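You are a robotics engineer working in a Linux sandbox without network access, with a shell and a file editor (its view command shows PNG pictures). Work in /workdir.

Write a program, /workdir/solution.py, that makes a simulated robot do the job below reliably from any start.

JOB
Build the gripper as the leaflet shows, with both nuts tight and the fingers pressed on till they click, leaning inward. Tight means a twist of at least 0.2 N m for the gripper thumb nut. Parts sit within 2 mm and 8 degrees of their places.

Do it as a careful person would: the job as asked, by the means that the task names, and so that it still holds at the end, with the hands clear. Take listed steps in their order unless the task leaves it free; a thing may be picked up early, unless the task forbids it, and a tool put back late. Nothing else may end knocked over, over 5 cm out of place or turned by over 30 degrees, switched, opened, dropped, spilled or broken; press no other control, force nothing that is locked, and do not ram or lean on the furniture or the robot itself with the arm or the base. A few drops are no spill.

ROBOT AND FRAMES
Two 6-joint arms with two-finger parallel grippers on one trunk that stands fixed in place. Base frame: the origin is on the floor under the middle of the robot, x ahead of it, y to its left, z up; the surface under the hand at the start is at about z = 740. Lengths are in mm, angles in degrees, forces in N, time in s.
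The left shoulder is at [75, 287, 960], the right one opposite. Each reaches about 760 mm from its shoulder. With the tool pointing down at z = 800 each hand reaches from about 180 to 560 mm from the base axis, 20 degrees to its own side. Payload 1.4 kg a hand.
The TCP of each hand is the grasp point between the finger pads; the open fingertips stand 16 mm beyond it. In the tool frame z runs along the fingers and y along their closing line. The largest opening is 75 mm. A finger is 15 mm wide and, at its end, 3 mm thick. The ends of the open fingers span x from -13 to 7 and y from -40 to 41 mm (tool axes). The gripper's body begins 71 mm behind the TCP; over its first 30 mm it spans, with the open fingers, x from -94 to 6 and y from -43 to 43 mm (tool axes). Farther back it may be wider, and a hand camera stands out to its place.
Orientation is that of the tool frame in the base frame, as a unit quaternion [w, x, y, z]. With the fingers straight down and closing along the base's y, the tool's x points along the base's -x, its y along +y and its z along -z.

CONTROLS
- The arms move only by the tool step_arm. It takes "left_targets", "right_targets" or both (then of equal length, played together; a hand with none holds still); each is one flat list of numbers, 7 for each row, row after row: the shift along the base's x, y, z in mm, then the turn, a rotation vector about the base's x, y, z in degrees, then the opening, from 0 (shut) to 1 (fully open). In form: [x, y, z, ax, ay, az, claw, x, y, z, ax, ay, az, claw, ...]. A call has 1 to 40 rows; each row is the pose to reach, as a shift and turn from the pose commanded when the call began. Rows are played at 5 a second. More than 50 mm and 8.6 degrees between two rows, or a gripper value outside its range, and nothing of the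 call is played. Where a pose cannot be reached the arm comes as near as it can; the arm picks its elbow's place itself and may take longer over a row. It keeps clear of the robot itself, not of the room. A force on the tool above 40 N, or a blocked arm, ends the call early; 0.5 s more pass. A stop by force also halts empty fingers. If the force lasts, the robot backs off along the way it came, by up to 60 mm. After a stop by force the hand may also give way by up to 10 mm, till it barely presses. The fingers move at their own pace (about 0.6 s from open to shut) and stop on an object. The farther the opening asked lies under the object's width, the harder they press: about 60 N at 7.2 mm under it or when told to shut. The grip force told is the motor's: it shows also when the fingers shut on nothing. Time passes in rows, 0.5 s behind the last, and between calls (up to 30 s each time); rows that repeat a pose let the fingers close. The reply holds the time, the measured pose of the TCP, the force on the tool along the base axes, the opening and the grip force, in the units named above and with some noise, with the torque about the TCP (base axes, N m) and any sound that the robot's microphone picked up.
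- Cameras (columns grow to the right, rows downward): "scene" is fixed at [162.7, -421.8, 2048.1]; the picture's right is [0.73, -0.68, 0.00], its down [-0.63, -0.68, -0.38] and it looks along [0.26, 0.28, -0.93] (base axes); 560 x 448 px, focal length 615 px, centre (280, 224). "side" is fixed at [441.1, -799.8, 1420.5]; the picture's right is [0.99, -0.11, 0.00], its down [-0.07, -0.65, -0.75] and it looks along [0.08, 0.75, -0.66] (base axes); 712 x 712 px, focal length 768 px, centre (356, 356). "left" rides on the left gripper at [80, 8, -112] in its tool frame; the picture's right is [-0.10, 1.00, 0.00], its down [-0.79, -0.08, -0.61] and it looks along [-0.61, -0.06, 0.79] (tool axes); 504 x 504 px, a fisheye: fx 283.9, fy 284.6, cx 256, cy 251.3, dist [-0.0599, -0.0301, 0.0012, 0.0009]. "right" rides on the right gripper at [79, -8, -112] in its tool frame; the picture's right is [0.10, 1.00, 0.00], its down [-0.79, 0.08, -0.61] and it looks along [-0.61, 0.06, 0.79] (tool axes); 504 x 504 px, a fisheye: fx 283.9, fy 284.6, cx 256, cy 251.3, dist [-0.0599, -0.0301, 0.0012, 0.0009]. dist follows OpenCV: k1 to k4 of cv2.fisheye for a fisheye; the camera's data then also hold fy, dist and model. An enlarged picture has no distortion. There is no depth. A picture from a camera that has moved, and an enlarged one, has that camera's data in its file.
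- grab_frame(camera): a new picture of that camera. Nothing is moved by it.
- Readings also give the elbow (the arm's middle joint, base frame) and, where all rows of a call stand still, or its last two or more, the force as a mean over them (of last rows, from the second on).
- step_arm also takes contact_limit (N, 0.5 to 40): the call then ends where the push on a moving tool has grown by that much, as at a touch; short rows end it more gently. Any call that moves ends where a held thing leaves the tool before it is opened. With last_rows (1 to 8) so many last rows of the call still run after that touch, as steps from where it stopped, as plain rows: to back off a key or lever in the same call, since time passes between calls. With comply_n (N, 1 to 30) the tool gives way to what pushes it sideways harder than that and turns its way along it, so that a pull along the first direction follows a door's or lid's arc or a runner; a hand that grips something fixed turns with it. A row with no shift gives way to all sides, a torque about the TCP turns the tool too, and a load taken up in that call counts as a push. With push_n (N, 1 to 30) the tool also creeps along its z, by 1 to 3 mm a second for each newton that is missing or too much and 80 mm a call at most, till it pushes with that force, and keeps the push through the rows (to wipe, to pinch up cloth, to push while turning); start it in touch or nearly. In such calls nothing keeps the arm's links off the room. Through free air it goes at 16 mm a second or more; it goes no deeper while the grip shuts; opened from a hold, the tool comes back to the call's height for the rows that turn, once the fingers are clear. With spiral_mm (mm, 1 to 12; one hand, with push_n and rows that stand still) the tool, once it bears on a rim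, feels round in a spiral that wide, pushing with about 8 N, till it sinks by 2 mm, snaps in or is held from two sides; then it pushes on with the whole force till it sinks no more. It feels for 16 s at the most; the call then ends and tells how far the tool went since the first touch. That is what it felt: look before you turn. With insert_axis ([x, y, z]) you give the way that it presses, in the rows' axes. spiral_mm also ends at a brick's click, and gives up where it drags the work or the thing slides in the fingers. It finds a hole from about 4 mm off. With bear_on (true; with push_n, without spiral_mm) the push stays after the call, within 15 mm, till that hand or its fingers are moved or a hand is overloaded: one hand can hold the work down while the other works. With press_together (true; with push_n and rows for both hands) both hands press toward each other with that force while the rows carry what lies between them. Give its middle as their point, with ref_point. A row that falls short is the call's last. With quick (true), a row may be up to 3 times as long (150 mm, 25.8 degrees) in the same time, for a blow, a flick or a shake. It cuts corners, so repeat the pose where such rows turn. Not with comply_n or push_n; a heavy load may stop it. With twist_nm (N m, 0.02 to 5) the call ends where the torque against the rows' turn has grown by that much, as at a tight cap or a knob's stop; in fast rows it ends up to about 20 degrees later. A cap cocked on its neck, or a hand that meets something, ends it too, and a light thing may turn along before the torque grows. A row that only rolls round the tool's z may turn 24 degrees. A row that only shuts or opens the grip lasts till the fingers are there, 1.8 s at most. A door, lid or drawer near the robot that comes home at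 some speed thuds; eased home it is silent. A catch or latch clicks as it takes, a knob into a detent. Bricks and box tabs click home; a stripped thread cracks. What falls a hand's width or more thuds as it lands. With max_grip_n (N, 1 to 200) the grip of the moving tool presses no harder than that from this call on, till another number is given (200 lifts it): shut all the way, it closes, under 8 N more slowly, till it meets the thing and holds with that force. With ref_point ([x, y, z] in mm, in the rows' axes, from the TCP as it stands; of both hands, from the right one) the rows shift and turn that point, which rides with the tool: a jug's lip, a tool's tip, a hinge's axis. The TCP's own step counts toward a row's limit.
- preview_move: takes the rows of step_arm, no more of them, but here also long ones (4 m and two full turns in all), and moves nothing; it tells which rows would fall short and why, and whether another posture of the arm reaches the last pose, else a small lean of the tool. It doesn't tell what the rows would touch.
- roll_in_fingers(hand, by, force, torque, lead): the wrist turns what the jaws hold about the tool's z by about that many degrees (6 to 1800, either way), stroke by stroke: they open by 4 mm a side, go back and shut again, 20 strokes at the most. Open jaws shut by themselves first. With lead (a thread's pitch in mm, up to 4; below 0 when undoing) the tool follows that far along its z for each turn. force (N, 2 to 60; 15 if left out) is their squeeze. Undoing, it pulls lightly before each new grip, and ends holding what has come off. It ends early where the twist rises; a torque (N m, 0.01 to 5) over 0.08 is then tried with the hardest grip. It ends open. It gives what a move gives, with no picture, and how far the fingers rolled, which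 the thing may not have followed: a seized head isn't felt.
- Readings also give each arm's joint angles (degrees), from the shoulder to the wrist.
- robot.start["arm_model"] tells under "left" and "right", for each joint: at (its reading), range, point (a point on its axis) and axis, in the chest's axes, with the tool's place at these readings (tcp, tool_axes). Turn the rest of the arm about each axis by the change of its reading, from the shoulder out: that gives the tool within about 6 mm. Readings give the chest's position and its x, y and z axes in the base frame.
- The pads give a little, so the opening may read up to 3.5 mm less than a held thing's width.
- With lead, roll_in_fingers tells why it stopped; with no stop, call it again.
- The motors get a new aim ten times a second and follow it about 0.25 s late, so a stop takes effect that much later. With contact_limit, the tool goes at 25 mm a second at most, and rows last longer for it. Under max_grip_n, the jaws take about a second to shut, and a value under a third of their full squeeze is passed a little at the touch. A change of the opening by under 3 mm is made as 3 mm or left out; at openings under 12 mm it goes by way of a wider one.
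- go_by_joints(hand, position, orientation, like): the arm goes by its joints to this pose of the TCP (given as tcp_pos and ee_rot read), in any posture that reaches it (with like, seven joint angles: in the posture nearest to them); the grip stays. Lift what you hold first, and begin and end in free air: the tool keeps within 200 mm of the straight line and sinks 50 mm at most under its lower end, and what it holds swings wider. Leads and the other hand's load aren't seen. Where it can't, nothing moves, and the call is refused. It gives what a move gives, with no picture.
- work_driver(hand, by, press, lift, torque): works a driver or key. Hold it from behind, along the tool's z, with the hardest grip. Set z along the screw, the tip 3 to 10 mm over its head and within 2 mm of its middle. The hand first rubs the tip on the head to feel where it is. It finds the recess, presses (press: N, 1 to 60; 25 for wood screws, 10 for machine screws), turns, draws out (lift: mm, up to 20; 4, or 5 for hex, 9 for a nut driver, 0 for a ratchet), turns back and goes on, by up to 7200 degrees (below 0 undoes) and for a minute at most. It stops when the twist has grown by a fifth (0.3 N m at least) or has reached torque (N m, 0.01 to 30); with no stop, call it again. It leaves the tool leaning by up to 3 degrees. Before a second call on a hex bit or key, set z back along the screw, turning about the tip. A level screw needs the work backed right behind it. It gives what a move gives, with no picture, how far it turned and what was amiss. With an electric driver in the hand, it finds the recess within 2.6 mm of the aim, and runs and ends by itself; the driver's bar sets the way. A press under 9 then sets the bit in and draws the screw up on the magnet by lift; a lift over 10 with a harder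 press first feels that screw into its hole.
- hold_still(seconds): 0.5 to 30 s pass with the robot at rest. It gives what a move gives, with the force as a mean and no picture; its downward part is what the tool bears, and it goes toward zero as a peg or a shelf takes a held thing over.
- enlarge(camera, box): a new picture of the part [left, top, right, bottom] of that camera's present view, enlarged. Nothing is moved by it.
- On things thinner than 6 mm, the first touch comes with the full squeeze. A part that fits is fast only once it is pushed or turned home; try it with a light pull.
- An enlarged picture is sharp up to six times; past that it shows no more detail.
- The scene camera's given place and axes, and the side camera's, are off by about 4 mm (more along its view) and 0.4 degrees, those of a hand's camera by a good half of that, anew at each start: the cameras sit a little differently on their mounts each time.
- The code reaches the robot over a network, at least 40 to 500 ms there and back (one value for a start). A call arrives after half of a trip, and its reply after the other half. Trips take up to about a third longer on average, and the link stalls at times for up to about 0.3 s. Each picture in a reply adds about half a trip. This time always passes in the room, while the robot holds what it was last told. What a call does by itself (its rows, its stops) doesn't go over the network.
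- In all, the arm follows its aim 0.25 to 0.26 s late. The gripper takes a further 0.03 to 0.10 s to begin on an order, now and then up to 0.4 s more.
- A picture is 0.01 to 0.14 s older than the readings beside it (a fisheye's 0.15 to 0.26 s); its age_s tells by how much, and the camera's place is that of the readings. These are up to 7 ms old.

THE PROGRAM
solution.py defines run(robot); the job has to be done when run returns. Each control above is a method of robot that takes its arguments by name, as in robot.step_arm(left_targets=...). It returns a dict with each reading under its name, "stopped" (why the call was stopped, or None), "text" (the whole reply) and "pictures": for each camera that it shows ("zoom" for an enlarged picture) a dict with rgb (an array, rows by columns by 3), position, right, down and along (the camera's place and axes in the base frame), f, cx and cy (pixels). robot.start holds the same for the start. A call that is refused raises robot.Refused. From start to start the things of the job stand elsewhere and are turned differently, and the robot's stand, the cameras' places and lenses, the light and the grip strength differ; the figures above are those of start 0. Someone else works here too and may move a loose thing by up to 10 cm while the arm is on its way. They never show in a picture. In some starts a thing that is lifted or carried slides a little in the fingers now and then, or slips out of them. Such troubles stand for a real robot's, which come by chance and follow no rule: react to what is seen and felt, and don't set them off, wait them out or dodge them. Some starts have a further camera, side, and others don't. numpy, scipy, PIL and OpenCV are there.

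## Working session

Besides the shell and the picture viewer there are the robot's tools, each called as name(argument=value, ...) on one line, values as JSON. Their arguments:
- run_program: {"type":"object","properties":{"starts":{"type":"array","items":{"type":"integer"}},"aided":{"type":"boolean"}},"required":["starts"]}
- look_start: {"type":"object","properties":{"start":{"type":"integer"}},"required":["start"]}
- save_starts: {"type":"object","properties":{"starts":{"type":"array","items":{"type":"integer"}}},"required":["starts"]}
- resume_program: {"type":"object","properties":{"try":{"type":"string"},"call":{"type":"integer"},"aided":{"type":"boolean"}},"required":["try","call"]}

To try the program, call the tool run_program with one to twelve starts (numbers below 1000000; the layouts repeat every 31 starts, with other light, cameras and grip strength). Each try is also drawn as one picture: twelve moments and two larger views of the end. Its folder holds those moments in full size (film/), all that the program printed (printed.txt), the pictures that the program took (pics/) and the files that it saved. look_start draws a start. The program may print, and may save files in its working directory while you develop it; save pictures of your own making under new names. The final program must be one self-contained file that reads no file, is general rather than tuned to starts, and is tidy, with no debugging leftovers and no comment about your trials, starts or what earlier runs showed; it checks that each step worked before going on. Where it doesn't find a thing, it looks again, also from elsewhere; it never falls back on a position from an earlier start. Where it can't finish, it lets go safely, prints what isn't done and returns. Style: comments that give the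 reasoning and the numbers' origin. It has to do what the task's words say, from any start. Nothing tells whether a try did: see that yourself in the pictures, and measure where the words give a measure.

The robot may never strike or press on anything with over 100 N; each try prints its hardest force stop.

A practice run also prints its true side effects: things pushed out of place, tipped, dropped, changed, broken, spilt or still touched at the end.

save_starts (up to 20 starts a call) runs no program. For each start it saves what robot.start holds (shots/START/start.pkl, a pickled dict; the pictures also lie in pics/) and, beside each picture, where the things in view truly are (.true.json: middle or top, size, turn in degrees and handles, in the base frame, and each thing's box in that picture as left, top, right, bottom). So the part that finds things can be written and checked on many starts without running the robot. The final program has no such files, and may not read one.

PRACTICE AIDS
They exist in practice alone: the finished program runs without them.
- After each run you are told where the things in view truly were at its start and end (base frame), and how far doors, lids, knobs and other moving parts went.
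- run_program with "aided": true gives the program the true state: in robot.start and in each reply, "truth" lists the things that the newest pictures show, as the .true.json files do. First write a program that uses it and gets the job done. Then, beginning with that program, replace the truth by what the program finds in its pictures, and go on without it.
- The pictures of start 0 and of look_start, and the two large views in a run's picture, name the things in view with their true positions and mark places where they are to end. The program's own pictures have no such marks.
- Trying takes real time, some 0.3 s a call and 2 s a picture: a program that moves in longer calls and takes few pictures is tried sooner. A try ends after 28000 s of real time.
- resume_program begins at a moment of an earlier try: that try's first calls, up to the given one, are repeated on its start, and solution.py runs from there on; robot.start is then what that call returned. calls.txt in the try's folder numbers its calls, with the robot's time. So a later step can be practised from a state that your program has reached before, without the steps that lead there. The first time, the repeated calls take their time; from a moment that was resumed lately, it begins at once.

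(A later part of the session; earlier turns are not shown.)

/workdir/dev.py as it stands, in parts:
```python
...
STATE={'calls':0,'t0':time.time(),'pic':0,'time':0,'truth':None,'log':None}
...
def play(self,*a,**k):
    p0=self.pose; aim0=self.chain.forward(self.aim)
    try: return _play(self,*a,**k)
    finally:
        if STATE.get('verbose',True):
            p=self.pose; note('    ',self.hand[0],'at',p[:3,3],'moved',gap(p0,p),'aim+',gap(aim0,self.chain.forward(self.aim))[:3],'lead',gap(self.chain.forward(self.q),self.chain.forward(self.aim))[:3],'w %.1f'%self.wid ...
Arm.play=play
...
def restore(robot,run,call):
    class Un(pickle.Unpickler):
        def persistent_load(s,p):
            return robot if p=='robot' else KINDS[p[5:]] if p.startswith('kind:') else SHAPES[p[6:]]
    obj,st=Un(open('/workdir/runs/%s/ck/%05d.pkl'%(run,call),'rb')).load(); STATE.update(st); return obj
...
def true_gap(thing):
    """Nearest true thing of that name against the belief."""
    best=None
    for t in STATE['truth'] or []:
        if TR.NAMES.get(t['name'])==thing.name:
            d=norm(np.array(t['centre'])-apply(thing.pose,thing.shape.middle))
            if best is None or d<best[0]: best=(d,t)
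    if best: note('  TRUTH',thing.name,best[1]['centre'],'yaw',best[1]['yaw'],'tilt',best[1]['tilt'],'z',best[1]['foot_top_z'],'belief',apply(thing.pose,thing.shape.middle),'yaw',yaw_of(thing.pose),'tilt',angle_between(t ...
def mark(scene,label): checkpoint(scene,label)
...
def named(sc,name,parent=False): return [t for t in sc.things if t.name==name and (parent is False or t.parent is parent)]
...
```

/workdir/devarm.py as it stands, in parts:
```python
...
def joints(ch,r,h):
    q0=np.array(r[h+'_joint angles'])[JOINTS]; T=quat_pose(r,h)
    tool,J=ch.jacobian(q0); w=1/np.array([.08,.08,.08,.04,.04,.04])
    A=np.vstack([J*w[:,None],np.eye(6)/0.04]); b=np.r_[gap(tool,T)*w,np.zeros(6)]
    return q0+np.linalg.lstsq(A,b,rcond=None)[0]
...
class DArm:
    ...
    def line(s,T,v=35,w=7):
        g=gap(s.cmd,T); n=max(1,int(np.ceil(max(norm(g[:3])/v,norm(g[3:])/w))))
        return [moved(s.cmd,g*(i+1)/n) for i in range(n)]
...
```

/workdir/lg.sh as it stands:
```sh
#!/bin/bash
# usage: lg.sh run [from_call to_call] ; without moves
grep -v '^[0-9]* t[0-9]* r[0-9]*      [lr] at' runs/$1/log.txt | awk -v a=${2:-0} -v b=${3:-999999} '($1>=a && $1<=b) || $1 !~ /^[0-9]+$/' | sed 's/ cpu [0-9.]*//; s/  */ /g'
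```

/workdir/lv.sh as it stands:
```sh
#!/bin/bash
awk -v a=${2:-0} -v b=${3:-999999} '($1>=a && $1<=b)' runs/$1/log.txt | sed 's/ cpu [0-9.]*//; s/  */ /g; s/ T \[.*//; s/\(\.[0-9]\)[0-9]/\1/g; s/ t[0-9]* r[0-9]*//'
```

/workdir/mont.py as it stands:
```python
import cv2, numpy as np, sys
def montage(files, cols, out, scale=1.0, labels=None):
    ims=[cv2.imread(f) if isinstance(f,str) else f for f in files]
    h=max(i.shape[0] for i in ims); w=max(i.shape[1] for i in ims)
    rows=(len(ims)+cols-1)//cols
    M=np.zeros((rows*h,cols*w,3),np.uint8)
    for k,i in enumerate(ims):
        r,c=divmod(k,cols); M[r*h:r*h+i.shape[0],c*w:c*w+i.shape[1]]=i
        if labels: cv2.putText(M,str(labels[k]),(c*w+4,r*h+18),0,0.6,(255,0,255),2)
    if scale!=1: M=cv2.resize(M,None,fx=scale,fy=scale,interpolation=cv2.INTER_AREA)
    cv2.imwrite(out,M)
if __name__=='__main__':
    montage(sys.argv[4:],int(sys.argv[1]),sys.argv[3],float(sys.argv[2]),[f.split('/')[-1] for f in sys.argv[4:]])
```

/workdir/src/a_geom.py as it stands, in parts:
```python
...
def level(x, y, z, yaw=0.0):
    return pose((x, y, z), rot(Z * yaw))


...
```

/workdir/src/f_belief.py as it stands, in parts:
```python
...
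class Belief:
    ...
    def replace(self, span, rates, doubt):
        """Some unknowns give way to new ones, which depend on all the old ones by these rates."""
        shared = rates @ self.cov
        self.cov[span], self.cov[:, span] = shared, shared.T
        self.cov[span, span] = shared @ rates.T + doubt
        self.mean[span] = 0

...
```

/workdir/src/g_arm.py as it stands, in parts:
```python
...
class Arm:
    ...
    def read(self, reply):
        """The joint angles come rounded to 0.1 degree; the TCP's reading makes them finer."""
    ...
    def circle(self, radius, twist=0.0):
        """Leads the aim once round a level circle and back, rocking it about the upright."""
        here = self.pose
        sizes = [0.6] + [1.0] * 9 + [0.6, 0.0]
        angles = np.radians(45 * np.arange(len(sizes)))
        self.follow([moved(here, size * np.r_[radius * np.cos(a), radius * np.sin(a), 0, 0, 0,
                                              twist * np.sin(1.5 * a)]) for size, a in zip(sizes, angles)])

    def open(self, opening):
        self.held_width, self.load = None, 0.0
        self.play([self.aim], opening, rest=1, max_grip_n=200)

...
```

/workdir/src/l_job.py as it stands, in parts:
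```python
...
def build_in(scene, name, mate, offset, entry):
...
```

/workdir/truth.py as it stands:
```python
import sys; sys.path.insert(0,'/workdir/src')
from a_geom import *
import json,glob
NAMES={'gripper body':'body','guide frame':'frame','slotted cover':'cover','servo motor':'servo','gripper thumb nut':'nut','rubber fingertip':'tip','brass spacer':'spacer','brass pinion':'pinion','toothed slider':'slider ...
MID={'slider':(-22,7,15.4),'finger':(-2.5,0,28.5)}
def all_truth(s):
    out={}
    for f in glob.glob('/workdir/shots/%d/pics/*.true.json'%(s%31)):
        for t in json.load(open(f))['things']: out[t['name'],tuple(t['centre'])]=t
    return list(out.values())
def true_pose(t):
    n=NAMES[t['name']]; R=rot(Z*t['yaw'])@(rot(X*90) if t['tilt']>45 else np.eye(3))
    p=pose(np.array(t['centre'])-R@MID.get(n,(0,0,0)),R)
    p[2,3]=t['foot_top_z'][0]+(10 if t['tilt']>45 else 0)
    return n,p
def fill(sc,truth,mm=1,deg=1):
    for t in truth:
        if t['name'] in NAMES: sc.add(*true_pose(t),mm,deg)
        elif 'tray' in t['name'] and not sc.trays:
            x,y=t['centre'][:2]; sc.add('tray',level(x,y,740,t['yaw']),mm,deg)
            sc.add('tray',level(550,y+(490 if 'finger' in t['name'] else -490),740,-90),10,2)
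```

```bash
cd /workdir; cat > ov.sh <<'E'
#!/bin/bash
# usage: ov.sh run cols scale n1 n2 ...
r=$1; c=$2; s=$3; shift 3; f=""; for n in "$@"; do f="$f runs/$r/ov/$(printf %04d $n).jpg"; done
python - $c $s $f <<'P'
import sys,cv2; sys.path.insert(0,'/workdir')
from mont import montage
ims=[cv2.resize(cv2.imread(f),(600,600),interpolation=cv2.INTER_AREA) for f in sys.argv[3:]]
montage(ims,int(sys.argv[1]),'/workdir/pics/m.png',float(sys.argv[2]))
P
E
chmod +x ov.sh; ./ov.sh 010_start0 4 0.66 2 5 8 11 14 15 20 21; ./lv.sh 010_start0 97 153 | grep -v ' m[0-9]'
```

```text
98 l at [329.3 -3.1 823.4] moved [-0.5 0.5 -8.9 0.6 0.5 -0.0] aim+ [1.7 -1.7 -7.6] lead [2.0 -1.7 -2.1] w 19.4 F [-0.7 1.0 0.8]
99 l at [328.9 -2.7 820.9] moved [-0.3 0.4 -2.4 0.2 0.2 -0.0] aim+ [2.2 -2.1 0.3] lead [4.5 -4.4 0.8] w 19.4 F [-3.3 3.4 0.3]
100 l at [333.6 -8.5 824.4] moved [4.6 -5.8 3.4 -0.6 -0.5 -0.0] aim+ [2.5 -2.5 2.9] lead [2.0 -2.3 0.3] w 19.4 F [0.2 -0.1 -0.2]
101 l at [332.7 -7.2 823.0] moved [-0.9 1.2 -1.4 0.1 0.1 0.0] aim+ [-1.9 3.1 -0.6] lead [1.5 0.6 0.9] w 19.4 F [1.5 -0.6 0.4]
102 l at [330.7 -5.1 820.8] moved [-1.9 2.1 -2.1 0.3 0.2 -0.0] aim+ [-1.0 1.9 0.8] lead [1.3 -0.5 4.0] w 19.4 F [3.0 -5.5 -1.0]
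103 l at [330.8 -5.2 820.9] moved [0.0 -0.1 0.0 -0.0 -0.0 0.0] aim+ [0.8 -0.1 2.9] lead [2.3 -0.4 6.9] w 19.4 F [1.5 -1.9 -1.8]
104 l at [330.6 -5.1 821.0] moved [-0.1 0.0 0.0 0.0 0.0 -0.0] aim+ [0.7 -0.0 2.9] lead [2.7 -1.0 9.8] w 19.4 F [-0.9 -0.2 -3.1]
105 l at [329.4 -3.1 821.8] moved [-1.2 2.0 0.8 0.4 0.3 -0.0] aim+ [0.8 -0.0 2.8] lead [4.9 -3.4 12.2] w 19.4 F [0.6 0.1 -2.9]
107 l at [330.3 -3.7 823.9] moved [1.2 -1.0 3.0 -0.2 -0.2 0.0] aim+ [2.8 -3.0 2.3] lead [6.6 -5.3 11.2] w 19.4 F [0.4 -1.5 -2.9]
108 l at [332.6 -6.1 824.6] moved [2.3 -2.4 0.7 -0.5 -0.4 0.0] aim+ [1.6 -2.0 -0.8] lead [5.9 -5.2 9.6] w 19.4 F [-1.4 1.2 -2.5]
109 l at [333.2 -6.5 824.7] moved [0.5 -0.3 0.1 -0.1 -0.1 0.0] aim+ [-0.6 0.3 -1.8] lead [5.2 -4.1 7.5] w 19.4 F [-0.7 0.2 -0.9]
110 l at [334.4 -8.0 824.9] moved [1.2 -1.5 0.1 -0.3 -0.3 0.0] aim+ [-1.1 0.6 -2.0] lead [2.8 -1.9 5.2] w 19.4 F [1.3 -1.6 -1.5]
111 l at [333.3 -5.8 822.5] moved [-1.1 2.1 -2.4 0.2 0.0 0.0] aim+ [-2.4 2.2 -2.2] lead [2.9 -0.7 5.4] w 19.4 F [5.7 -6.6 -2.2]
112 l at [332.6 -5.0 821.6] moved [-0.6 0.8 -0.9 0.1 0.1 -0.0] aim+ [-1.3 0.1 0.2] lead [2.2 -1.4 6.7] w 19.4 F [2.8 -4.0 -0.2]
113 l at [332.4 -5.1 821.9] moved [-0.1 -0.1 0.3 -0.0 -0.0 -0.0] aim+ [-0.7 -0.7 1.1] lead [1.6 -2.0 7.4] w 19.4 F [3.3 -4.1 -2.1]
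114 l at [332.3 -5.3 821.6] moved [-0.1 -0.1 -0.3 -0.0 -0.0 -0.0] aim+ [-0.2 -0.4 -1.4] lead [1.4 -2.2 6.3] w 19.4 F [3.7 -3.7 -0.4]
115 l at [332.3 -5.3 821.0] moved [-0.0 0.0 -0.5 -0.0 -0.0 -0.0] aim+ [-0.2 -0.3 -1.4] lead [1.3 -2.5 5.4] w 19.4 F [0.6 0.0 -0.2]
116 l at [332.1 -5.6 820.9] moved [-0.1 -0.3 -0.1 -0.0 -0.0 -0.0] aim+ [-0.1 -0.3 -1.4] lead [1.2 -2.5 3.9] w 19.4 F [1.9 -1.7 -0.7]
117 l at [332.8 -6.7 820.9] moved [0.7 -1.1 0.0 -0.2 -0.2 -0.0] aim+ [-0.0 -0.1 -1.4] lead [0.5 -1.5 2.4] w 19.4 F [3.0 -2.2 -0.8]
118 l at [331.8 -6.1 819.3] moved [-1.0 0.6 -1.5 0.1 0.0 -0.0] aim+ [-0.4 0.5 -1.5] lead [1.0 -1.5 2.5] w 19.4 F [1.7 0.7 0.3]
119 l at [331.7 -6.0 819.0] moved [-0.0 0.1 -0.3 -0.0 -0.0 -0.0] aim+ [0.1 0.2 -1.4] lead [1.1 -1.5 1.4] w 19.4 F [1.5 -2.7 0.4]
120 l at [331.6 -5.9 818.8] moved [-0.0 0.1 -0.1 0.0 0.0 0.0] aim+ [0.1 0.1 -1.4] lead [1.3 -1.4 0.0] w 19.4 F [2.0 -3.2 1.8]
121 l at [331.4 -5.8 818.2] moved [-0.2 0.1 -0.6 -0.0 0.0 -0.0] aim+ [0.1 0.1 -1.4] lead [1.5 -1.8 -0.7] w 19.4 F [1.9 -2.8 1.1]
122 l at [331.4 -5.8 818.1] moved [0.0 -0.0 -0.1 -0.0 -0.0 -0.0] aim+ [0.3 0.0 -1.4] lead [1.6 -1.8 -2.1] w 19.4 F [0.7 -2.1 1.1]
123 l at [331.2 -5.5 816.4] moved [-0.2 0.3 -1.6 -0.1 -0.0 0.0] aim+ [0.3 0.0 -1.5] lead [2.7 -1.5 -1.9] w 19.4 F [0.5 -1.2 1.8]
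124 l at [331.4 -5.9 815.2] moved [0.1 -0.3 -1.1 -0.0 -0.0 -0.0] aim+ [0.4 -0.1 -1.5] lead [2.5 -1.8 -2.0] w 19.4 F [-1.2 1.4 0.6]
125 l at [331.0 -5.6 814.3] moved [-0.3 0.3 -0.9 0.1 0.0 -0.0] aim+ [0.3 0.0 -1.5] lead [2.5 -2.7 -2.5] w 19.4 F [-1.0 1.9 0.2]
126 l at [331.4 -6.0 812.3] moved [0.3 -0.4 -1.9 0.0 0.0 -0.0] aim+ [0.5 -0.1 -1.5] lead [2.7 -2.4 -2.0] w 19.4 F [-0.7 1.3 0.2]
127 l at [331.4 -6.1 811.0] moved [0.0 -0.1 -1.3 0.0 0.0 -0.0] aim+ [0.3 0.1 -1.5] lead [2.7 -2.3 -2.2] w 19.4 F [-0.9 0.5 2.3]
128 l at [331.5 -5.9 809.5] moved [0.0 0.2 -1.5 0.0 0.0 0.0] aim+ [0.3 0.2 -1.5] lead [2.9 -2.4 -2.2] w 19.4 F [-0.8 -0.6 2.6]
129 l at [331.5 -5.9 808.9] moved [0.0 0.0 -0.5 0.0 0.0 0.0] aim+ [0.3 0.0 -1.5] lead [3.4 -2.1 -3.1] w 19.4 F [-1.1 -0.2 1.3]
130 l at [331.5 -6.0 806.8] moved [0.0 -0.0 -2.1 -0.0 0.0 -0.0] aim+ [0.2 0.0 -1.5] lead [3.5 -2.1 -2.5] w 19.4 F [-0.9 -1.3 1.4]
131 l at [331.4 -5.8 803.4] moved [-0.1 0.1 -3.4 0.1 0.1 0.0] aim+ [0.2 0.1 -1.5] lead [4.0 -1.9 -0.5] w 19.4 F [-2.1 2.2 0.5]
132 l at [331.5 -6.0 802.7] moved [0.1 -0.1 -0.6 -0.0 -0.0 0.0] aim+ [0.3 0.0 -1.4] lead [4.1 -1.8 -1.3] w 19.4 F [-1.3 0.7 2.3]
133 l at [331.6 -5.9 801.8] moved [0.0 0.0 -0.9 0.0 0.0 0.0] aim+ [0.2 0.1 -1.4] lead [4.3 -1.7 -1.9] w 19.4 F [-1.5 0.6 -0.2]
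134 l at [331.6 -5.9 800.5] moved [0.0 -0.0 -1.2 0.0 0.0 0.0] aim+ [0.2 0.1 -1.4] lead [4.7 -1.4 -2.1] w 19.4 F [-1.2 -0.2 1.4]
135 l at [331.7 -5.8 798.8] moved [0.1 0.1 -1.6 0.0 0.0 -0.0] aim+ [0.2 0.1 -1.4] lead [4.7 -1.5 -1.9] w 19.4 F [-1.4 -0.3 0.5]
136 l at [331.8 -5.9 797.6] moved [0.1 -0.1 -1.2 0.0 0.0 0.0] aim+ [0.1 0.0 -1.4] lead [4.8 -1.2 -2.2] w 19.4 F [-1.7 -0.3 2.0]
137 l at [331.8 -5.8 797.5] moved [0.0 0.1 -0.1 -0.0 -0.0 -0.0] aim+ [0.0 0.1 -1.4] lead [4.8 -1.3 -3.5] w 19.4 F [-2.3 -0.9 3.4]
138 l at [331.8 -5.8 797.5] moved [-0.0 0.0 -0.0 -0.0 0.0 0.0] aim+ [0.0 0.0 -1.4] lead [4.9 -1.2 -5.0] w 19.4 F [-1.7 -0.5 4.2]
139 l at [331.8 -5.8 797.4] moved [0.0 -0.0 -0.0 0.0 0.0 0.0] aim+ [0.0 0.0 -1.4] lead [4.9 -1.2 -6.4] w 19.4 F [-2.2 -0.4 4.3]
140 l at [331.8 -5.8 797.3] moved [-0.0 0.0 -0.0 0.0 0.0 0.0] aim+ [0.0 0.0 -1.4] lead [5.0 -1.2 -7.8] w 19.4 F [-1.2 -0.4 3.9]
140 lowered servo pressed 5.2 left [-0.0 -0.0 1.6 0.0 -0.1 -0.0]
141 l at [331.6 -5.4 797.0] moved [-0.2 0.3 -0.3 0.0 -0.0 -0.9] aim+ [0.0 -0.0 0.0] lead [5.4 -1.3 -7.6] w 19.4 F [-2.4 1.5 6.0]
142 l at [331.6 -5.4 797.3] moved [0.0 0.0 0.3 -0.0 0.0 0.0] aim+ [0.0 -0.0 3.2] lead [5.2 -1.4 -4.9] w 19.4 F [-2.3 2.3 3.2]
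143 l at [331.6 -5.4 797.1] moved [0.0 0.0 -0.2 0.0 0.0 0.0] aim+ [0.2 -0.1 -1.5] lead [5.4 -1.7 -6.1] w 19.4 F [-2.5 3.0 3.6]
144 l at [331.6 -5.3 796.9] moved [-0.0 0.0 -0.2 0.0 0.0 0.0] aim+ [0.2 -0.2 -1.5] lead [5.6 -1.8 -7.4] w 19.5 F [-3.4 3.4 7.0]
145 l at [331.6 -5.3 797.0] moved [-0.0 0.0 0.0 -0.0 -0.0 -0.0] aim+ [0.2 -0.2 -1.5] lead [5.8 -2.1 -8.9] w 19.5 F [-3.0 3.6 5.5]
146 l at [331.6 -5.3 796.8] moved [-0.0 -0.0 -0.1 -0.0 0.0 0.0] aim+ [0.2 -0.2 -1.5] lead [5.9 -2.4 -10.3] w 19.5 F [-4.1 2.9 7.5]
146 lowered servo pressed 4.7 left [-0.2 0.3 1.1 0.0 -0.1 -0.8]
147 l at [331.6 -5.2 797.2] moved [0.0 0.1 0.3 -0.0 0.0 0.1] aim+ [0.0 -0.0 4.7] lead [5.9 -2.5 -5.9] w 19.4 F [-3.0 3.0 3.5]
148 l at [333.4 -7.8 797.5] moved [1.8 -2.6 0.2 -0.6 -0.4 0.4] aim+ [0.0 0.0 0.0] lead [4.2 0.1 -6.4] w 25.5 F [-3.8 2.8 3.1]
149 l at [333.4 -7.8 797.7] moved [-0.0 0.0 0.2 0.0 0.0 -0.0] aim+ [-0.0 0.0 3.9] lead [4.1 0.1 -2.7] w 25.4 F [-2.4 2.5 2.1]
150 l at [333.9 -6.4 799.1] moved [0.4 1.4 1.3 0.2 0.2 0.2] aim+ [-0.0 0.2 8.7] lead [3.4 -0.9 4.6] w 25.4 F [-1.7 1.6 -1.6]
151 l at [333.4 -5.7 807.5] moved [-0.5 0.7 8.4 0.2 0.2 0.0] aim+ [-0.7 -0.8 14.4] lead [3.3 -2.6 10.7] w 25.4 F [0.6 -0.2 -2.6]
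152 l at [335.3 -7.9 825.6] moved [1.9 -2.2 18.1 -0.9 -0.7 0.0] aim+ [-0.4 -1.2 16.1] lead [2.0 -1.2 8.5] w 25.4 F [1.0 -0.6 -2.3]
153 l at [333.2 -5.2 845.4] moved [-2.0 2.6 19.7 0.6 0.4 -0.0] aim+ [-2.3 1.4 20.4] lead [2.0 -2.7 9.5] w 25.4 F [0.0 1.4 -2.1]
```

View /workdir/pics/m.png

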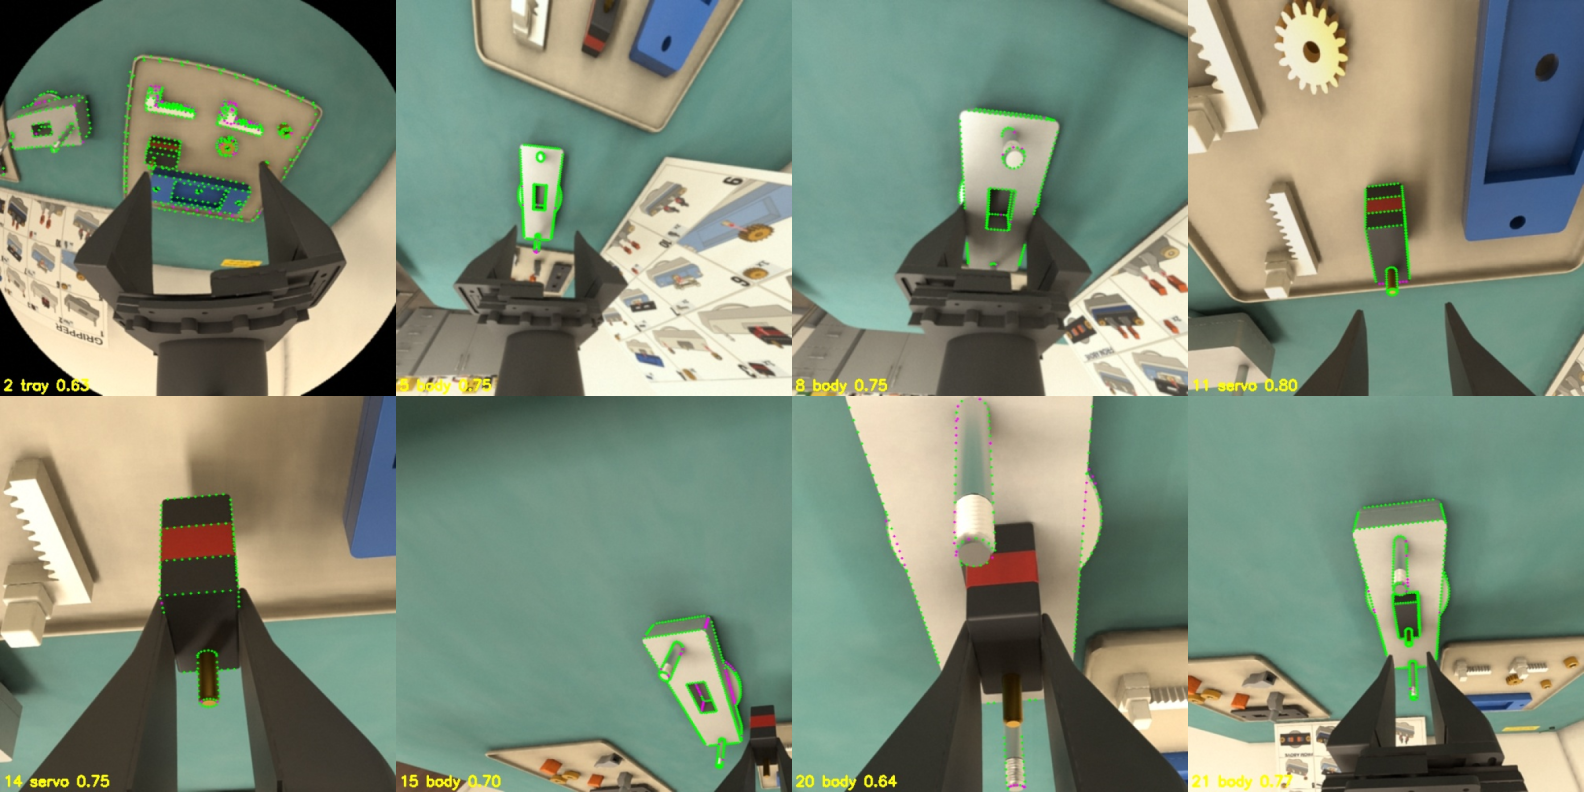

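```bash
cd /workdir; python - <<'E'
s=open('dev.py').read()
s=s.replace('''        if STATE.get('verbose',True):
''','''        with open('joints.txt','a') as f: f.write('%d %d %.2f '%(STATE['calls'],self.side,STATE['time'])+' '.join('%.3f'%v for v in (*self.q,*self.aim,*self.reply[self.hand+'_wrist_force'],*self.reply[self.hand+'_wrist_torque']))+'\\n')
        if STATE.get('verbose',True):
''')
open('dev.py','w').write(s)
E
cat > solution.py <<'E'
import sys; sys.path.insert(0,'/workdir')
from dev import *
@guarded
def run(robot):
    sc=restore(robot,'010_start0',155)
    body=named(sc,'body')[0]
    for x in (66,-66):
        t=build_in(sc,'spacer',body,level(x,0,40),48.3); true_gap(t)
        mark(sc,'spacer')
    t=build_in(sc,'frame',body,level(0,0,52),36.3); true_gap(t)
    mark(sc,'frame')
E
cat > jl.py <<'E'
import sys,numpy as np
d=np.loadtxt('runs/%s/joints.txt'%sys.argv[1]); a,b=int(sys.argv[2]),int(sys.argv[3])
np.set_printoptions(precision=2,suppress=True,linewidth=200,formatter={'float':lambda v:'%5.2f'%v})
for p,r in zip(d,d[1:]):
    if a<=r[0]<=b and p[1]==r[1]: print(int(r[0]),'daim',r[9:15]-p[9:15],'dq',r[3:9]-p[3:9],'lead',r[9:15]-r[3:9])
E
```

```text
(no output)
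```

resume_program(try="010_start0", call=155, aided=true)

```text
start 0: the program ran to its end; ended at 476 s after 295 calls; force stops 0; side effects: none; picture: runs/011_start0/film.png
truly, at the start (base frame, mm): gripper body middle [520.0, -96.0, 784.0], turned -83.0 degrees; servo motor middle [548.0, 89.0, 770.0], turned -91.0 degrees; guide frame middle [622.0, 153.0, 752.0], turned -91.0 degrees; brass pinion middle [530.0, 170.0, 749.0], turned 75.0 degrees; slotted cover middle [622.0, -345.0, 755.0], turned -90.0 degrees; brass spacer middle [551.0, 234.0, 750.0], turned -91.0 degrees; toothed slider middle [484.0, 177.0, 759.0], turned -91.0 degrees; rubber fingertip middle [474.0, -381.0, 757.0], turned -96.0 degrees; brass spacer middle [483.0, 236.0, 750.0], turned -91.0 degrees; toothed slider middle [482.0, 89.0, 759.0], turned -91.0 degrees; rubber fingertip middle [542.0, -350.0, 757.0], turned 145.0 degrees; gripper thumb nut middle [519.0, -390.0, 751.0], turned 5.0 degrees; gripper finger middle [545.0, -277.0, 772.0], turned -90.0 degrees; gripper thumb nut middle [531.0, -434.0, 751.0], turned 12.0 degrees; gripper finger middle [480.0, -266.0, 754.0], turned 22.0 degrees; gripper drive tray middle [555.0, 154.0, 746.0], turned -91.0 degrees
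truly, at the end (base frame, mm): gripper body middle [351.0, -6.0, 784.0], turned 0.0 degrees; servo motor middle [341.0, -6.0, 782.0], turned 0.0 degrees; guide frame middle [351.0, -6.0, 801.0], turned -180.0 degrees; brass pinion middle [530.0, 170.0, 749.0], turned 75.0 degrees; slotted cover middle [622.0, -345.0, 755.0], turned -90.0 degrees; brass spacer middle [416.0, -5.0, 786.0], turned -135.0 degrees; toothed slider middle [484.0, 177.0, 759.0], turned -91.0 degrees; rubber fingertip middle [474.0, -381.0, 757.0], turned -96.0 degrees; brass spacer middle [285.0, -6.0, 786.0], turned -6.0 degrees; toothed slider middle [482.0, 89.0, 759.0], turned -91.0 degrees; rubber fingertip middle [542.0, -350.0, 757.0], turned 145.0 degrees; gripper thumb nut middle [519.0, -390.0, 751.0], turned 5.0 degrees; gripper finger middle [545.0, -277.0, 772.0], turned -90.0 degrees; gripper thumb nut middle [531.0, -434.0, 751.0], turned 12.0 degrees; gripper finger middle [480.0, -266.0, 754.0], turned 22.0 degrees; gripper drive tray middle [555.0, 154.0, 746.0], turned -91.0 degrees
calls 450 real 342 cpu 8
```

```bash
cd /workdir; ./lg.sh 011_start0 | cut -c1-150; head -2 runs/011_start0/calls.txt; tail -1 runs/011_start0/calls.txt; python jl.py 011_start0 186 250
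```

```text
155 t180 r101 PLAN spacer left cost 1.75 width 16.00 goal 15 tilt 0.00 0.01
157 t186 r104 m23 spacer +0 q 0.70 n 82 d [-1.80 2.76 -1.17 0.02 0.28 0.04] sd [0.13 0.30 0.59]
166 t195 r109 m24 spacer +0 q 0.70 n 81 d [-0.20 0.25 0.16 -0.08 -0.00 0.08] sd [0.12 0.30 0.51]
171 t198 r112 m25 spacer +0 q 0.74 n 80 d [0.07 0.05 0.01 -0.08 0.01 -0.03] sd [0.12 0.28 0.43]
180 t208 r119 m26 spacer +0 held q 0.71 n 51 d [0.06 0.15 0.00 -0.89 0.18 0.02] sd [0.11 0.30 0.42]
180 t208 r119 CHECKPOINT 180 held spacer
182 t214 r124 m27 body +1 q 0.70 n 305 d [1.18 -6.03 -0.14 -0.27 0.47 -0.08] sd [0.20 0.24 0.35]
183 t214 r124 m28 spacer +0 held q 0.72 n 51 d [0.01 0.03 0.01 0.03 0.20 0.00] sd [0.20 0.17 0.37]
186 t218 r128 m29 spacer +0 held q 0.81 n 51 d [0.01 0.01 0.03 -0.04 0.10 -0.00] sd [0.17 0.15 0.34]
186 t218 r128 m30 body +1 q 0.68 n 399 d [0.60 0.16 0.14 -0.09 0.02 -0.06] sd [0.16 0.13 0.23]
195 t225 r135 m31 spacer +0 held q 0.83 n 51 d [0.01 -0.00 0.02 -0.09 0.06 -0.00] sd [0.16 0.14 0.31]
195 t225 r135 m32 body +1 q 0.67 n 367 d [0.05 -0.08 -0.23 -0.04 0.00 -0.04] sd [0.15 0.12 0.19]
217 t246 r150 lowered spacer pressed 4.01 left [0.24 0.83 38.31 -0.36 -0.06 -0.11]
252 t279 r177 lowered spacer pressed 4.25 left [0.49 -0.17 -0.81 0.00 -0.18 -0.09]
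260 t286 r184 m33 body +2 q 0.70 n 402 d [-0.12 -0.58 0.25 -0.03 -0.00 -0.02] sd [0.22 0.17 0.27]
261 t286 r185 m34 spacer +0 q 0.66 n 32 d [-0.72 -0.09 -0.36 0.08 0.04 0.06] sd [0.18 0.17 0.33]
261 t286 r185 TRUTH spacer [416.0, -5.0, 786.0] yaw -135.00 tilt 0 z [780.0, 792.0] belief [414.39 -8.02 785.63] yaw -135.01 tilt 0.04
261 t286 r185 CHECKPOINT 261 spacer
261 t286 r185 PLAN spacer left cost 1.75 width 16.00 goal 0 tilt 0.00 0.02
263 t292 r189 m35 spacer +0 q 0.67 n 81 d [-2.37 1.17 -0.88 0.00 0.15 0.00] sd [0.13 0.26 0.49]
272 t300 r194 m36 spacer +0 q 0.70 n 81 d [0.03 -0.08 0.19 -0.03 -0.01 -0.01] sd [0.12 0.26 0.43]
279 t306 r197 m37 spacer +0 q 0.73 n 80 d [-0.70 0.36 -0.51 -0.00 0.11 0.01] sd [0.12 0.26 0.39]
289 t317 r207 m38 spacer +0 held q 0.71 n 51 d [0.06 0.20 -0.00 -0.54 0.13 0.01] sd [0.11 0.29 0.41]
289 t317 r207 CHECKPOINT 289 held spacer
291 t323 r213 m39 body +2 q 0.72 n 316 d [-0.46 -1.24 0.33 -0.22 -0.05 -0.06] sd [0.23 0.20 0.31]
292 t323 r214 m40 spacer +0 held q 0.70 n 51 d [-0.04 0.00 0.04 -0.05 -0.14 -0.00] sd [0.25 0.08 0.36]
295 t326 r217 m41 spacer +0 held q 0.72 n 50 d [-0.01 0.01 0.03 -0.06 -0.13 -0.00] sd [0.22 0.07 0.32]
295 t326 r217 m42 body +2 q 0.65 n 227 d [-0.26 -0.33 -0.18 -0.02 -0.00 -0.03] sd [0.15 0.12 0.20]
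304 t334 r224 m43 spacer +0 held q 0.72 n 50 d [0.00 0.01 0.01 -0.06 -0.05 -0.00] sd [0.20 0.06 0.30]
304 t334 r224 m44 body +2 q 0.69 n 220 d [-0.68 -0.07 -0.19 -0.02 0.11 -0.06] sd [0.14 0.12 0.16]
350 t375 r259 lowered spacer pressed 4.03 left [0.32 -0.09 0.09 -0.21 -0.17 0.06]
358 t383 r267 m45 body +3 q 0.74 n 339 d [-0.07 0.16 -0.16 0.03 0.01 -0.02] sd [0.20 0.17 0.21]
359 t383 r268 m46 spacer +0 q 0.59 n 37 d [0.12 0.42 0.01 0.08 0.03 0.05] sd [0.19 0.12 0.28]
359 t383 r268 TRUTH spacer [285.0, -5.0, 786.0] yaw -7.00 tilt 0 z [780.0, 792.0] belief [282.93 -8.65 785.73] yaw 0.07 tilt 0.05
359 t383 r268 CHECKPOINT 359 spacer
359 t383 r269 PLAN frame left cost 8.78 width 6.60 goal 1 tilt 12.19 12.21
361 t390 r273 m47 frame +0 q 0.71 n 309 d [-0.66 1.17 -1.34 0.11 0.02 -0.82] sd [0.17 0.18 0.35]
370 t398 r277 m48 frame +0 q 0.71 n 307 d [0.87 0.19 0.62 -0.01 -0.28 0.02] sd [0.13 0.14 0.24]
376 t403 r280 m49 frame +0 q 0.74 n 300 d [-0.48 0.08 -0.71 0.02 -0.01 0.04] sd [0.13 0.15 0.23]
386 t414 r289 m50 frame +0 held q 0.79 n 230 d [0.25 -0.09 1.25 -0.34 -3.32 0.21] sd [0.13 0.14 0.27]
386 t414 r289 CHECKPOINT 386 held frame
388 t420 r295 m51 body +3 q 0.77 n 177 d [-0.30 0.96 0.39 -0.00 0.07 0.09] sd [0.20 0.21 0.29]
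389 t420 r296 m52 frame +0 held q 0.82 n 229 d [0.03 0.00 0.05 -0.33 -0.22 0.10] sd [0.11 0.10 0.22]
392 t424 r299 m53 frame +0 held q 0.81 n 220 d [0.02 0.02 0.01 -0.00 0.02 -0.01] sd [0.09 0.09 0.20]
392 t424 r299 m54 body +3 q 0.89 n 26 d [0.15 0.73 -0.14 0.10 -0.01 0.01] sd [0.28 0.19 0.39]
401 t431 r305 m55 frame +0 held q 0.82 n 221 d [0.01 0.01 0.01 -0.01 0.02 -0.02] sd [0.08 0.08 0.18]
401 t431 r305 m56 body +3 q 0.88 n 25 d [-0.05 0.39 -0.00 0.00 -0.00 -0.04] sd [0.37 0.23 0.40]
441 t468 r336 lowered frame pressed 4.26 left [0.37 -0.30 0.93 -0.43 -0.06 0.09]
449 t475 r341 m57 body +4 q 0.78 n 247 d [0.11 0.47 0.30 -0.04 0.01 0.35] sd [0.20 0.18 0.29]
450 t475 r342 m58 frame +0 q 0.80 n 220 d [-0.06 0.13 0.44 -0.04 0.03 -0.10] sd [0.16 0.14 0.26]
450 t475 r342 TRUTH frame [351.0, -6.0, 801.0] yaw -180.00 tilt 0 z [792.0, 809.0] belief [349.06 -7.42 800.10] yaw -179.44 tilt 0.06
450 t475 r342 CHECKPOINT 450 frame
450 t475 r342 END
1 0.1 s enlarge
2 0.5 s enlarge
450 475.6 s enlarge
187 daim [-0.15  0.52  1.22 -1.71 -0.03  0.30] dq [-0.14  0.71  0.11 -0.75 -0.11  0.02] lead [ 0.12  0.63  0.03 -0.42  0.10  0.05]
188 daim [-0.20 -0.09  1.17 -1.09  0.00 -0.06] dq [-0.11  0.05  0.81 -1.12  0.08 -0.01] lead [ 0.03  0.49  0.39 -0.38  0.03 -0.01]
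189 daim [-0.18 -0.48  1.06 -0.58  0.00 -0.03] dq [-0.08  0.01  1.23 -0.96  0.03 -0.10] lead [-0.07  0.01  0.22  0.00 -0.01  0.07]
190 daim [-0.14 -0.19 -0.69  0.89 -0.00  0.04] dq [-0.09 -0.10  0.04  0.11  0.03  0.13] lead [-0.12 -0.08 -0.51  0.78 -0.04 -0.03]
191 daim [-0.04 -0.04 -0.89  0.92 -0.00  0.00] dq [-0.05  0.04 -0.17  0.44 -0.03 -0.12] lead [-0.11 -0.16 -1.22  1.26 -0.01  0.10]
192 daim [-0.02  0.14 -1.14  0.86 -0.06  0.01] dq [ 0.03  0.04 -1.54  1.57 -0.01  0.01] lead [-0.16 -0.05 -0.82  0.55 -0.06  0.09]
193 daim [-0.02  0.12  0.36 -0.71 -0.05  0.00] dq [ 0.02 -0.01 -0.09 -0.07  0.03  0.17] lead [-0.20  0.07 -0.38 -0.08 -0.14 -0.07]
194 daim [-0.02  0.11  0.47 -0.66 -0.08 -0.01] dq [-0.01 -0.02 -0.01 -0.20 -0.03  0.02] lead [-0.21  0.20  0.11 -0.55 -0.19 -0.10]
196 daim [ 0.00  0.02  0.91 -0.92  0.00  0.01] dq [-0.01  0.04  0.25 -0.88  0.02 -0.01] lead [-0.19  0.17  0.76 -0.59 -0.21 -0.08]
197 daim [ 0.01 -0.68  1.97 -1.29  0.00  0.02] dq [ 0.01  0.01  1.98 -1.52 -0.03 -0.02] lead [-0.19 -0.52  0.75 -0.37 -0.18 -0.05]
198 daim [-0.00 -0.21 -0.84  1.05 -0.00 -0.00] dq [ 0.02 -0.08  0.02  0.09 -0.01  0.01] lead [-0.21 -0.65 -0.11  0.59 -0.17 -0.07]
199 daim [-0.00 -0.10 -0.96  1.07 -0.00 -0.00] dq [ 0.06 -0.01 -0.35  0.55  0.07  0.02] lead [-0.28 -0.74 -0.72  1.11 -0.25 -0.09]
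200 daim [ 0.04  0.20 -1.23  1.02 -0.00  0.03] dq [-0.12  0.02 -0.98  1.22 -0.05 -0.04] lead [-0.12 -0.56 -0.97  0.91 -0.20 -0.02]
201 daim [ 0.01  0.23 -0.32 -0.12  0.02  0.01] dq [-0.02 -0.06 -0.41  0.24 -0.25 -0.07] lead [-0.09 -0.27 -0.88  0.54  0.07  0.06]
202 daim [-0.02  0.07  0.40 -0.65  0.18 -0.02] dq [-0.04  0.01  0.00 -0.40  0.05 -0.02] lead [-0.08 -0.21 -0.48  0.29  0.20  0.06]
203 daim [-0.02 -0.07  0.48 -0.40  0.00 -0.02] dq [ 0.00  0.04  0.11 -0.12 -0.00  0.00] lead [-0.10 -0.32 -0.12  0.01  0.20  0.04]
204 daim [-0.02 -0.08  0.49 -0.41  0.00 -0.02] dq [ 0.02 -0.02  0.68 -0.51 -0.02  0.07] lead [-0.13 -0.38 -0.31  0.10  0.23 -0.04]
205 daim [-0.02  0.07  0.22 -0.30  0.01 -0.02] dq [-0.03  0.02 -0.02 -0.02 -0.00 -0.08] lead [-0.12 -0.33 -0.07 -0.17  0.24  0.01]
206 daim [-0.02  0.05  0.25 -0.31  0.01 -0.02] dq [-0.04  0.00  0.02 -0.39  0.04  0.04] lead [-0.10 -0.28  0.17 -0.09  0.20 -0.05]
207 daim [ 0.02 -0.17  0.65 -0.47  0.01  0.02] dq [ 0.06 -0.00  0.82 -0.60 -0.03  0.03] lead [-0.14 -0.45 -0.00  0.05  0.24 -0.06]
208 daim [ 0.02  0.08  0.21 -0.28  0.00  0.02] dq [-0.03  0.01  0.01  0.02  0.01 -0.02] lead [-0.09 -0.38  0.19 -0.26  0.24 -0.02]
209 daim [ 0.01  0.10  0.17 -0.27  0.00  0.02] dq [ 0.01  0.02  0.00 -0.18 -0.01  0.06] lead [-0.09 -0.30  0.36 -0.35  0.25 -0.07]
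210 daim [ 0.02 -0.00  0.35 -0.34  0.01  0.01] dq [-0.02 -0.02  0.16 -0.20  0.04 -0.00] lead [-0.06 -0.29  0.55 -0.49  0.21 -0.05]
211 daim [ 0.02 -0.01  0.36 -0.35  0.01  0.03] dq [ 0.10  0.05  0.70 -0.73  0.00 -0.02] lead [-0.13 -0.34  0.22 -0.10  0.22 -0.00]
212 daim [ 0.03  0.09  0.19 -0.27  0.01  0.03] dq [-0.07 -0.05  0.22 -0.20 -0.02  0.03] lead [-0.03 -0.21  0.19 -0.17  0.24  0.00]
213 daim [ 0.03  0.13  0.12 -0.23  0.01  0.03] dq [ 0.02 -0.01  0.46 -0.54 -0.02  0.00] lead [-0.02 -0.07 -0.15  0.13  0.28  0.02]
214 daim [ 0.03  0.17  0.05 -0.19  0.03  0.03] dq [ 0.05  0.07  0.26 -0.32  0.02 -0.01] lead [-0.04  0.03 -0.37  0.27  0.29  0.06]
215 daim [ 0.04  0.19  0.01 -0.17  0.03  0.04] dq [ 0.09 -0.00  0.06 -0.05  0.07 -0.03] lead [-0.10  0.22 -0.41  0.14  0.25  0.13]
216 daim [ 0.06  0.19  0.01 -0.18  0.02  0.06] dq [ 0.08  0.02 -0.05  0.04 -0.00  0.04] lead [-0.12  0.39 -0.36 -0.08  0.27  0.15]
217 daim [ 0.06  0.19  0.00 -0.18  0.01  0.07] dq [-0.01  0.00 -0.01 -0.01  0.00 -0.00] lead [-0.05  0.58 -0.35 -0.26  0.28  0.22]
218 daim [ 0.00  0.00  0.00  0.00  0.00  0.00] dq [-0.08  0.70 -0.39 -0.02  0.01 -0.23] lead [ 0.02 -0.12  0.03 -0.23  0.27  0.45]
219 daim [-0.00 -0.13 -0.24  0.36 -0.00 -0.00] dq [-0.04 -0.02  0.01  0.02  0.01 -0.01] lead [ 0.07 -0.23 -0.22  0.11  0.25  0.46]
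220 daim [ 0.06  0.15  0.09 -0.23  0.00  0.06] dq [ 0.10  0.02 -0.01 -0.02 -0.01  0.03] lead [ 0.03 -0.10 -0.12 -0.10  0.26  0.48]
221 daim [ 0.07  0.13  0.10 -0.24  0.00  0.07] dq [ 0.05  0.01  0.02 -0.11  0.01  0.04] lead [ 0.05  0.02 -0.04 -0.23  0.25  0.51]
222 daim [ 0.06  0.08  0.20 -0.28  0.00  0.06] dq [ 0.04 -0.00  0.12 -0.19 -0.02  0.08] lead [ 0.07  0.11  0.04 -0.32  0.27  0.50]
223 daim [ 0.04  0.03  0.29 -0.32  0.00  0.04] dq [-0.06 -0.02  0.20 -0.18  0.02 -0.02] lead [ 0.17  0.16  0.13 -0.46  0.25  0.55]
224 daim [ 0.04  0.03  0.29 -0.32  0.00  0.04] dq [ 0.03  0.04  0.42 -0.59 -0.03  0.05] lead [ 0.17  0.16 -0.01 -0.20  0.29  0.54]
225 daim [ 0.04  0.03  0.30 -0.31  0.01  0.04] dq [ 0.07 -0.01  0.27 -0.34  0.00  0.05] lead [ 0.13  0.19  0.02 -0.17  0.30  0.53]
226 daim [ 0.01  0.04  0.27 -0.30  0.02  0.01] dq [-0.09 -0.03  0.24 -0.27 -0.02  0.02] lead [ 0.23  0.26  0.06 -0.20  0.34  0.52]
227 daim [ 0.00  0.07  0.22 -0.26  0.03  0.00] dq [ 0.01  0.06  0.47 -0.49  0.02 -0.00] lead [ 0.22  0.28 -0.19  0.02  0.36  0.53]
228 daim [ 0.01  0.16  0.07 -0.20  0.03  0.01] dq [ 0.16  0.03 -0.00 -0.11  0.16  0.30] lead [ 0.08  0.40 -0.12 -0.07  0.22  0.24]
229 daim [ 0.00  0.11  0.16 -0.26  0.01  0.00] dq [-0.01  0.01  0.02 -0.20 -0.02 -0.00] lead [ 0.09  0.50  0.03 -0.12  0.25  0.24]
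230 daim [-0.00  0.05  0.26 -0.24  0.02 -0.00] dq [-0.01 -0.01  0.06 -0.04  0.00 -0.01] lead [ 0.09  0.56  0.23 -0.33  0.27  0.25]
231 daim [-0.00  0.07  0.23 -0.24  0.02 -0.00] dq [ 0.00 -0.03  0.60 -0.59  0.00  0.00] lead [ 0.09  0.66 -0.13  0.02  0.28  0.24]
232 daim [-0.00  0.18  0.03 -0.14  0.02 -0.00] dq [ 0.00  0.04  0.02 -0.20 -0.02 -0.00] lead [ 0.08  0.80 -0.13  0.08  0.31  0.24]
233 daim [-0.00  0.13  0.11 -0.14  0.02 -0.00] dq [ 0.02  0.34  0.22 -0.17  0.08  0.02] lead [ 0.06  0.59 -0.23  0.11  0.26  0.22]
234 daim [ 0.01  0.22 -0.04 -0.18  0.00  0.01] dq [ 0.02  0.39 -0.19 -0.02  0.05 -0.06] lead [ 0.06  0.41 -0.08 -0.04  0.21  0.29]
235 daim [ 0.01  0.23 -0.07 -0.16  0.00  0.01] dq [-0.05  0.11  0.02 -0.10 -0.02  0.03] lead [ 0.12  0.54 -0.16 -0.11  0.23  0.28]
236 daim [ 0.01  0.22 -0.05 -0.17  0.00  0.00] dq [ 0.03  0.16 -0.02 -0.10 -0.03  0.01] lead [ 0.09  0.59 -0.18 -0.18  0.25  0.27]
237 daim [ 0.00  0.21 -0.03 -0.18  0.00  0.00] dq [ 0.00  0.33 -0.13 -0.03  0.03 -0.01] lead [ 0.09  0.47 -0.08 -0.33  0.23  0.28]
238 daim [ 0.01  0.23 -0.08 -0.16  0.00  0.01] dq [ 0.04  0.10  0.01 -0.09 -0.01  0.02] lead [ 0.06  0.61 -0.17 -0.40  0.24  0.27]
239 daim [-0.00  0.22 -0.05 -0.17  0.00 -0.00] dq [-0.04  0.39 -0.15 -0.04  0.04 -0.01] lead [ 0.10  0.44 -0.08 -0.53  0.20  0.28]
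240 daim [ 0.01  0.23 -0.06 -0.16  0.00  0.00] dq [ 0.04  0.11 -0.02 -0.05 -0.01  0.01] lead [ 0.07  0.55 -0.12 -0.65  0.21  0.27]
241 daim [ 0.00  0.22 -0.05 -0.17 -0.00  0.00] dq [-0.03  0.46 -0.12 -0.17 -0.00 -0.01] lead [ 0.10  0.32 -0.05 -0.65  0.21  0.29]
242 daim [-0.01  0.17  0.04 -0.24 -0.03 -0.00] dq [ 0.03  0.20  0.00 -0.20 -0.01  0.01] lead [ 0.07  0.28 -0.01 -0.69  0.20  0.27]
243 daim [-0.00  0.13  0.12 -0.28 -0.02 -0.00] dq [-0.00  0.20  0.03 -0.18 -0.00  0.01] lead [ 0.06  0.21  0.08 -0.79  0.18  0.26]
244 daim [-0.00  0.10  0.16 -0.31 -0.02 -0.00] dq [-0.05  0.01 -0.01 -0.19 -0.02 -0.02] lead [ 0.11  0.30  0.25 -0.91  0.17  0.28]
245 daim [-0.01  0.03  0.30 -0.33 -0.00 -0.00] dq [-0.02 -0.01  0.06 -0.04  0.00 -0.01] lead [ 0.12  0.34  0.49 -1.20  0.17  0.29]
246 daim [-0.01  0.04  0.29 -0.33 -0.00 -0.00] dq [ 0.02  0.03  0.45 -0.61  0.01  0.02] lead [ 0.10  0.35  0.33 -0.92  0.16  0.27]
247 daim [-0.00 -0.00  0.37 -0.36  0.00 -0.00] dq [ 0.06 -0.02  0.16 -0.23 -0.01  0.04] lead [ 0.03  0.37  0.54 -1.05  0.17  0.23]
248 daim [-0.00 -0.01  0.38 -0.37  0.00 -0.00] dq [-0.08  0.02  0.01 -0.00 -0.00 -0.03] lead [ 0.11  0.34  0.91 -1.42  0.18  0.26]
249 daim [-0.01 -0.00  0.36 -0.36  0.00 -0.01] dq [ 0.00 -0.14  0.23 -0.25  0.03 -0.02] lead [ 0.10  0.47  1.04 -1.53  0.14  0.26]
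250 daim [-0.00  0.00  0.35 -0.36  0.00  0.00] dq [ 0.00  0.01  0.06 -0.05 -0.00 -0.00] lead [ 0.10  0.46  1.33 -1.84  0.14  0.26]
```

```bash
cd /workdir; cat > jp.py <<'E'
import sys,numpy as np,cv2
rows=[]
for r in sys.argv[1:]:
    d=np.loadtxt('runs/%s/joints.txt'%r); im=np.full((260,6*260,3),255,np.uint8)
    for j in range(6):
        ox=260*j+130; cv2.line(im,(ox,0),(ox,260),(200,200,200)); cv2.line(im,(ox-130,130),(ox+130,130),(200,200,200)); cv2.line(im,(ox-130,0),(ox-130,260),(0,0,0))
        for v in(-1,1): cv2.line(im,(ox-130,130-v*60),(ox+130,130-v*60),(230,230,230))
        for p,q in zip(d,d[1:]):
            if p[1]!=q[1]: continue
            dq=q[3+j]-p[3+j]; lead=q[9+j]-q[3+j]
            cv2.circle(im,(int(ox+120*np.tanh(dq/1.0)),int(130-60*lead)),2,(255,0,0) if q[1]>0 else (0,0,255),-1)
    rows.append(im)
cv2.imwrite('pics/m.png',np.vstack(rows))
E
python jp.py 011_start0
```

```text
(no output)
```

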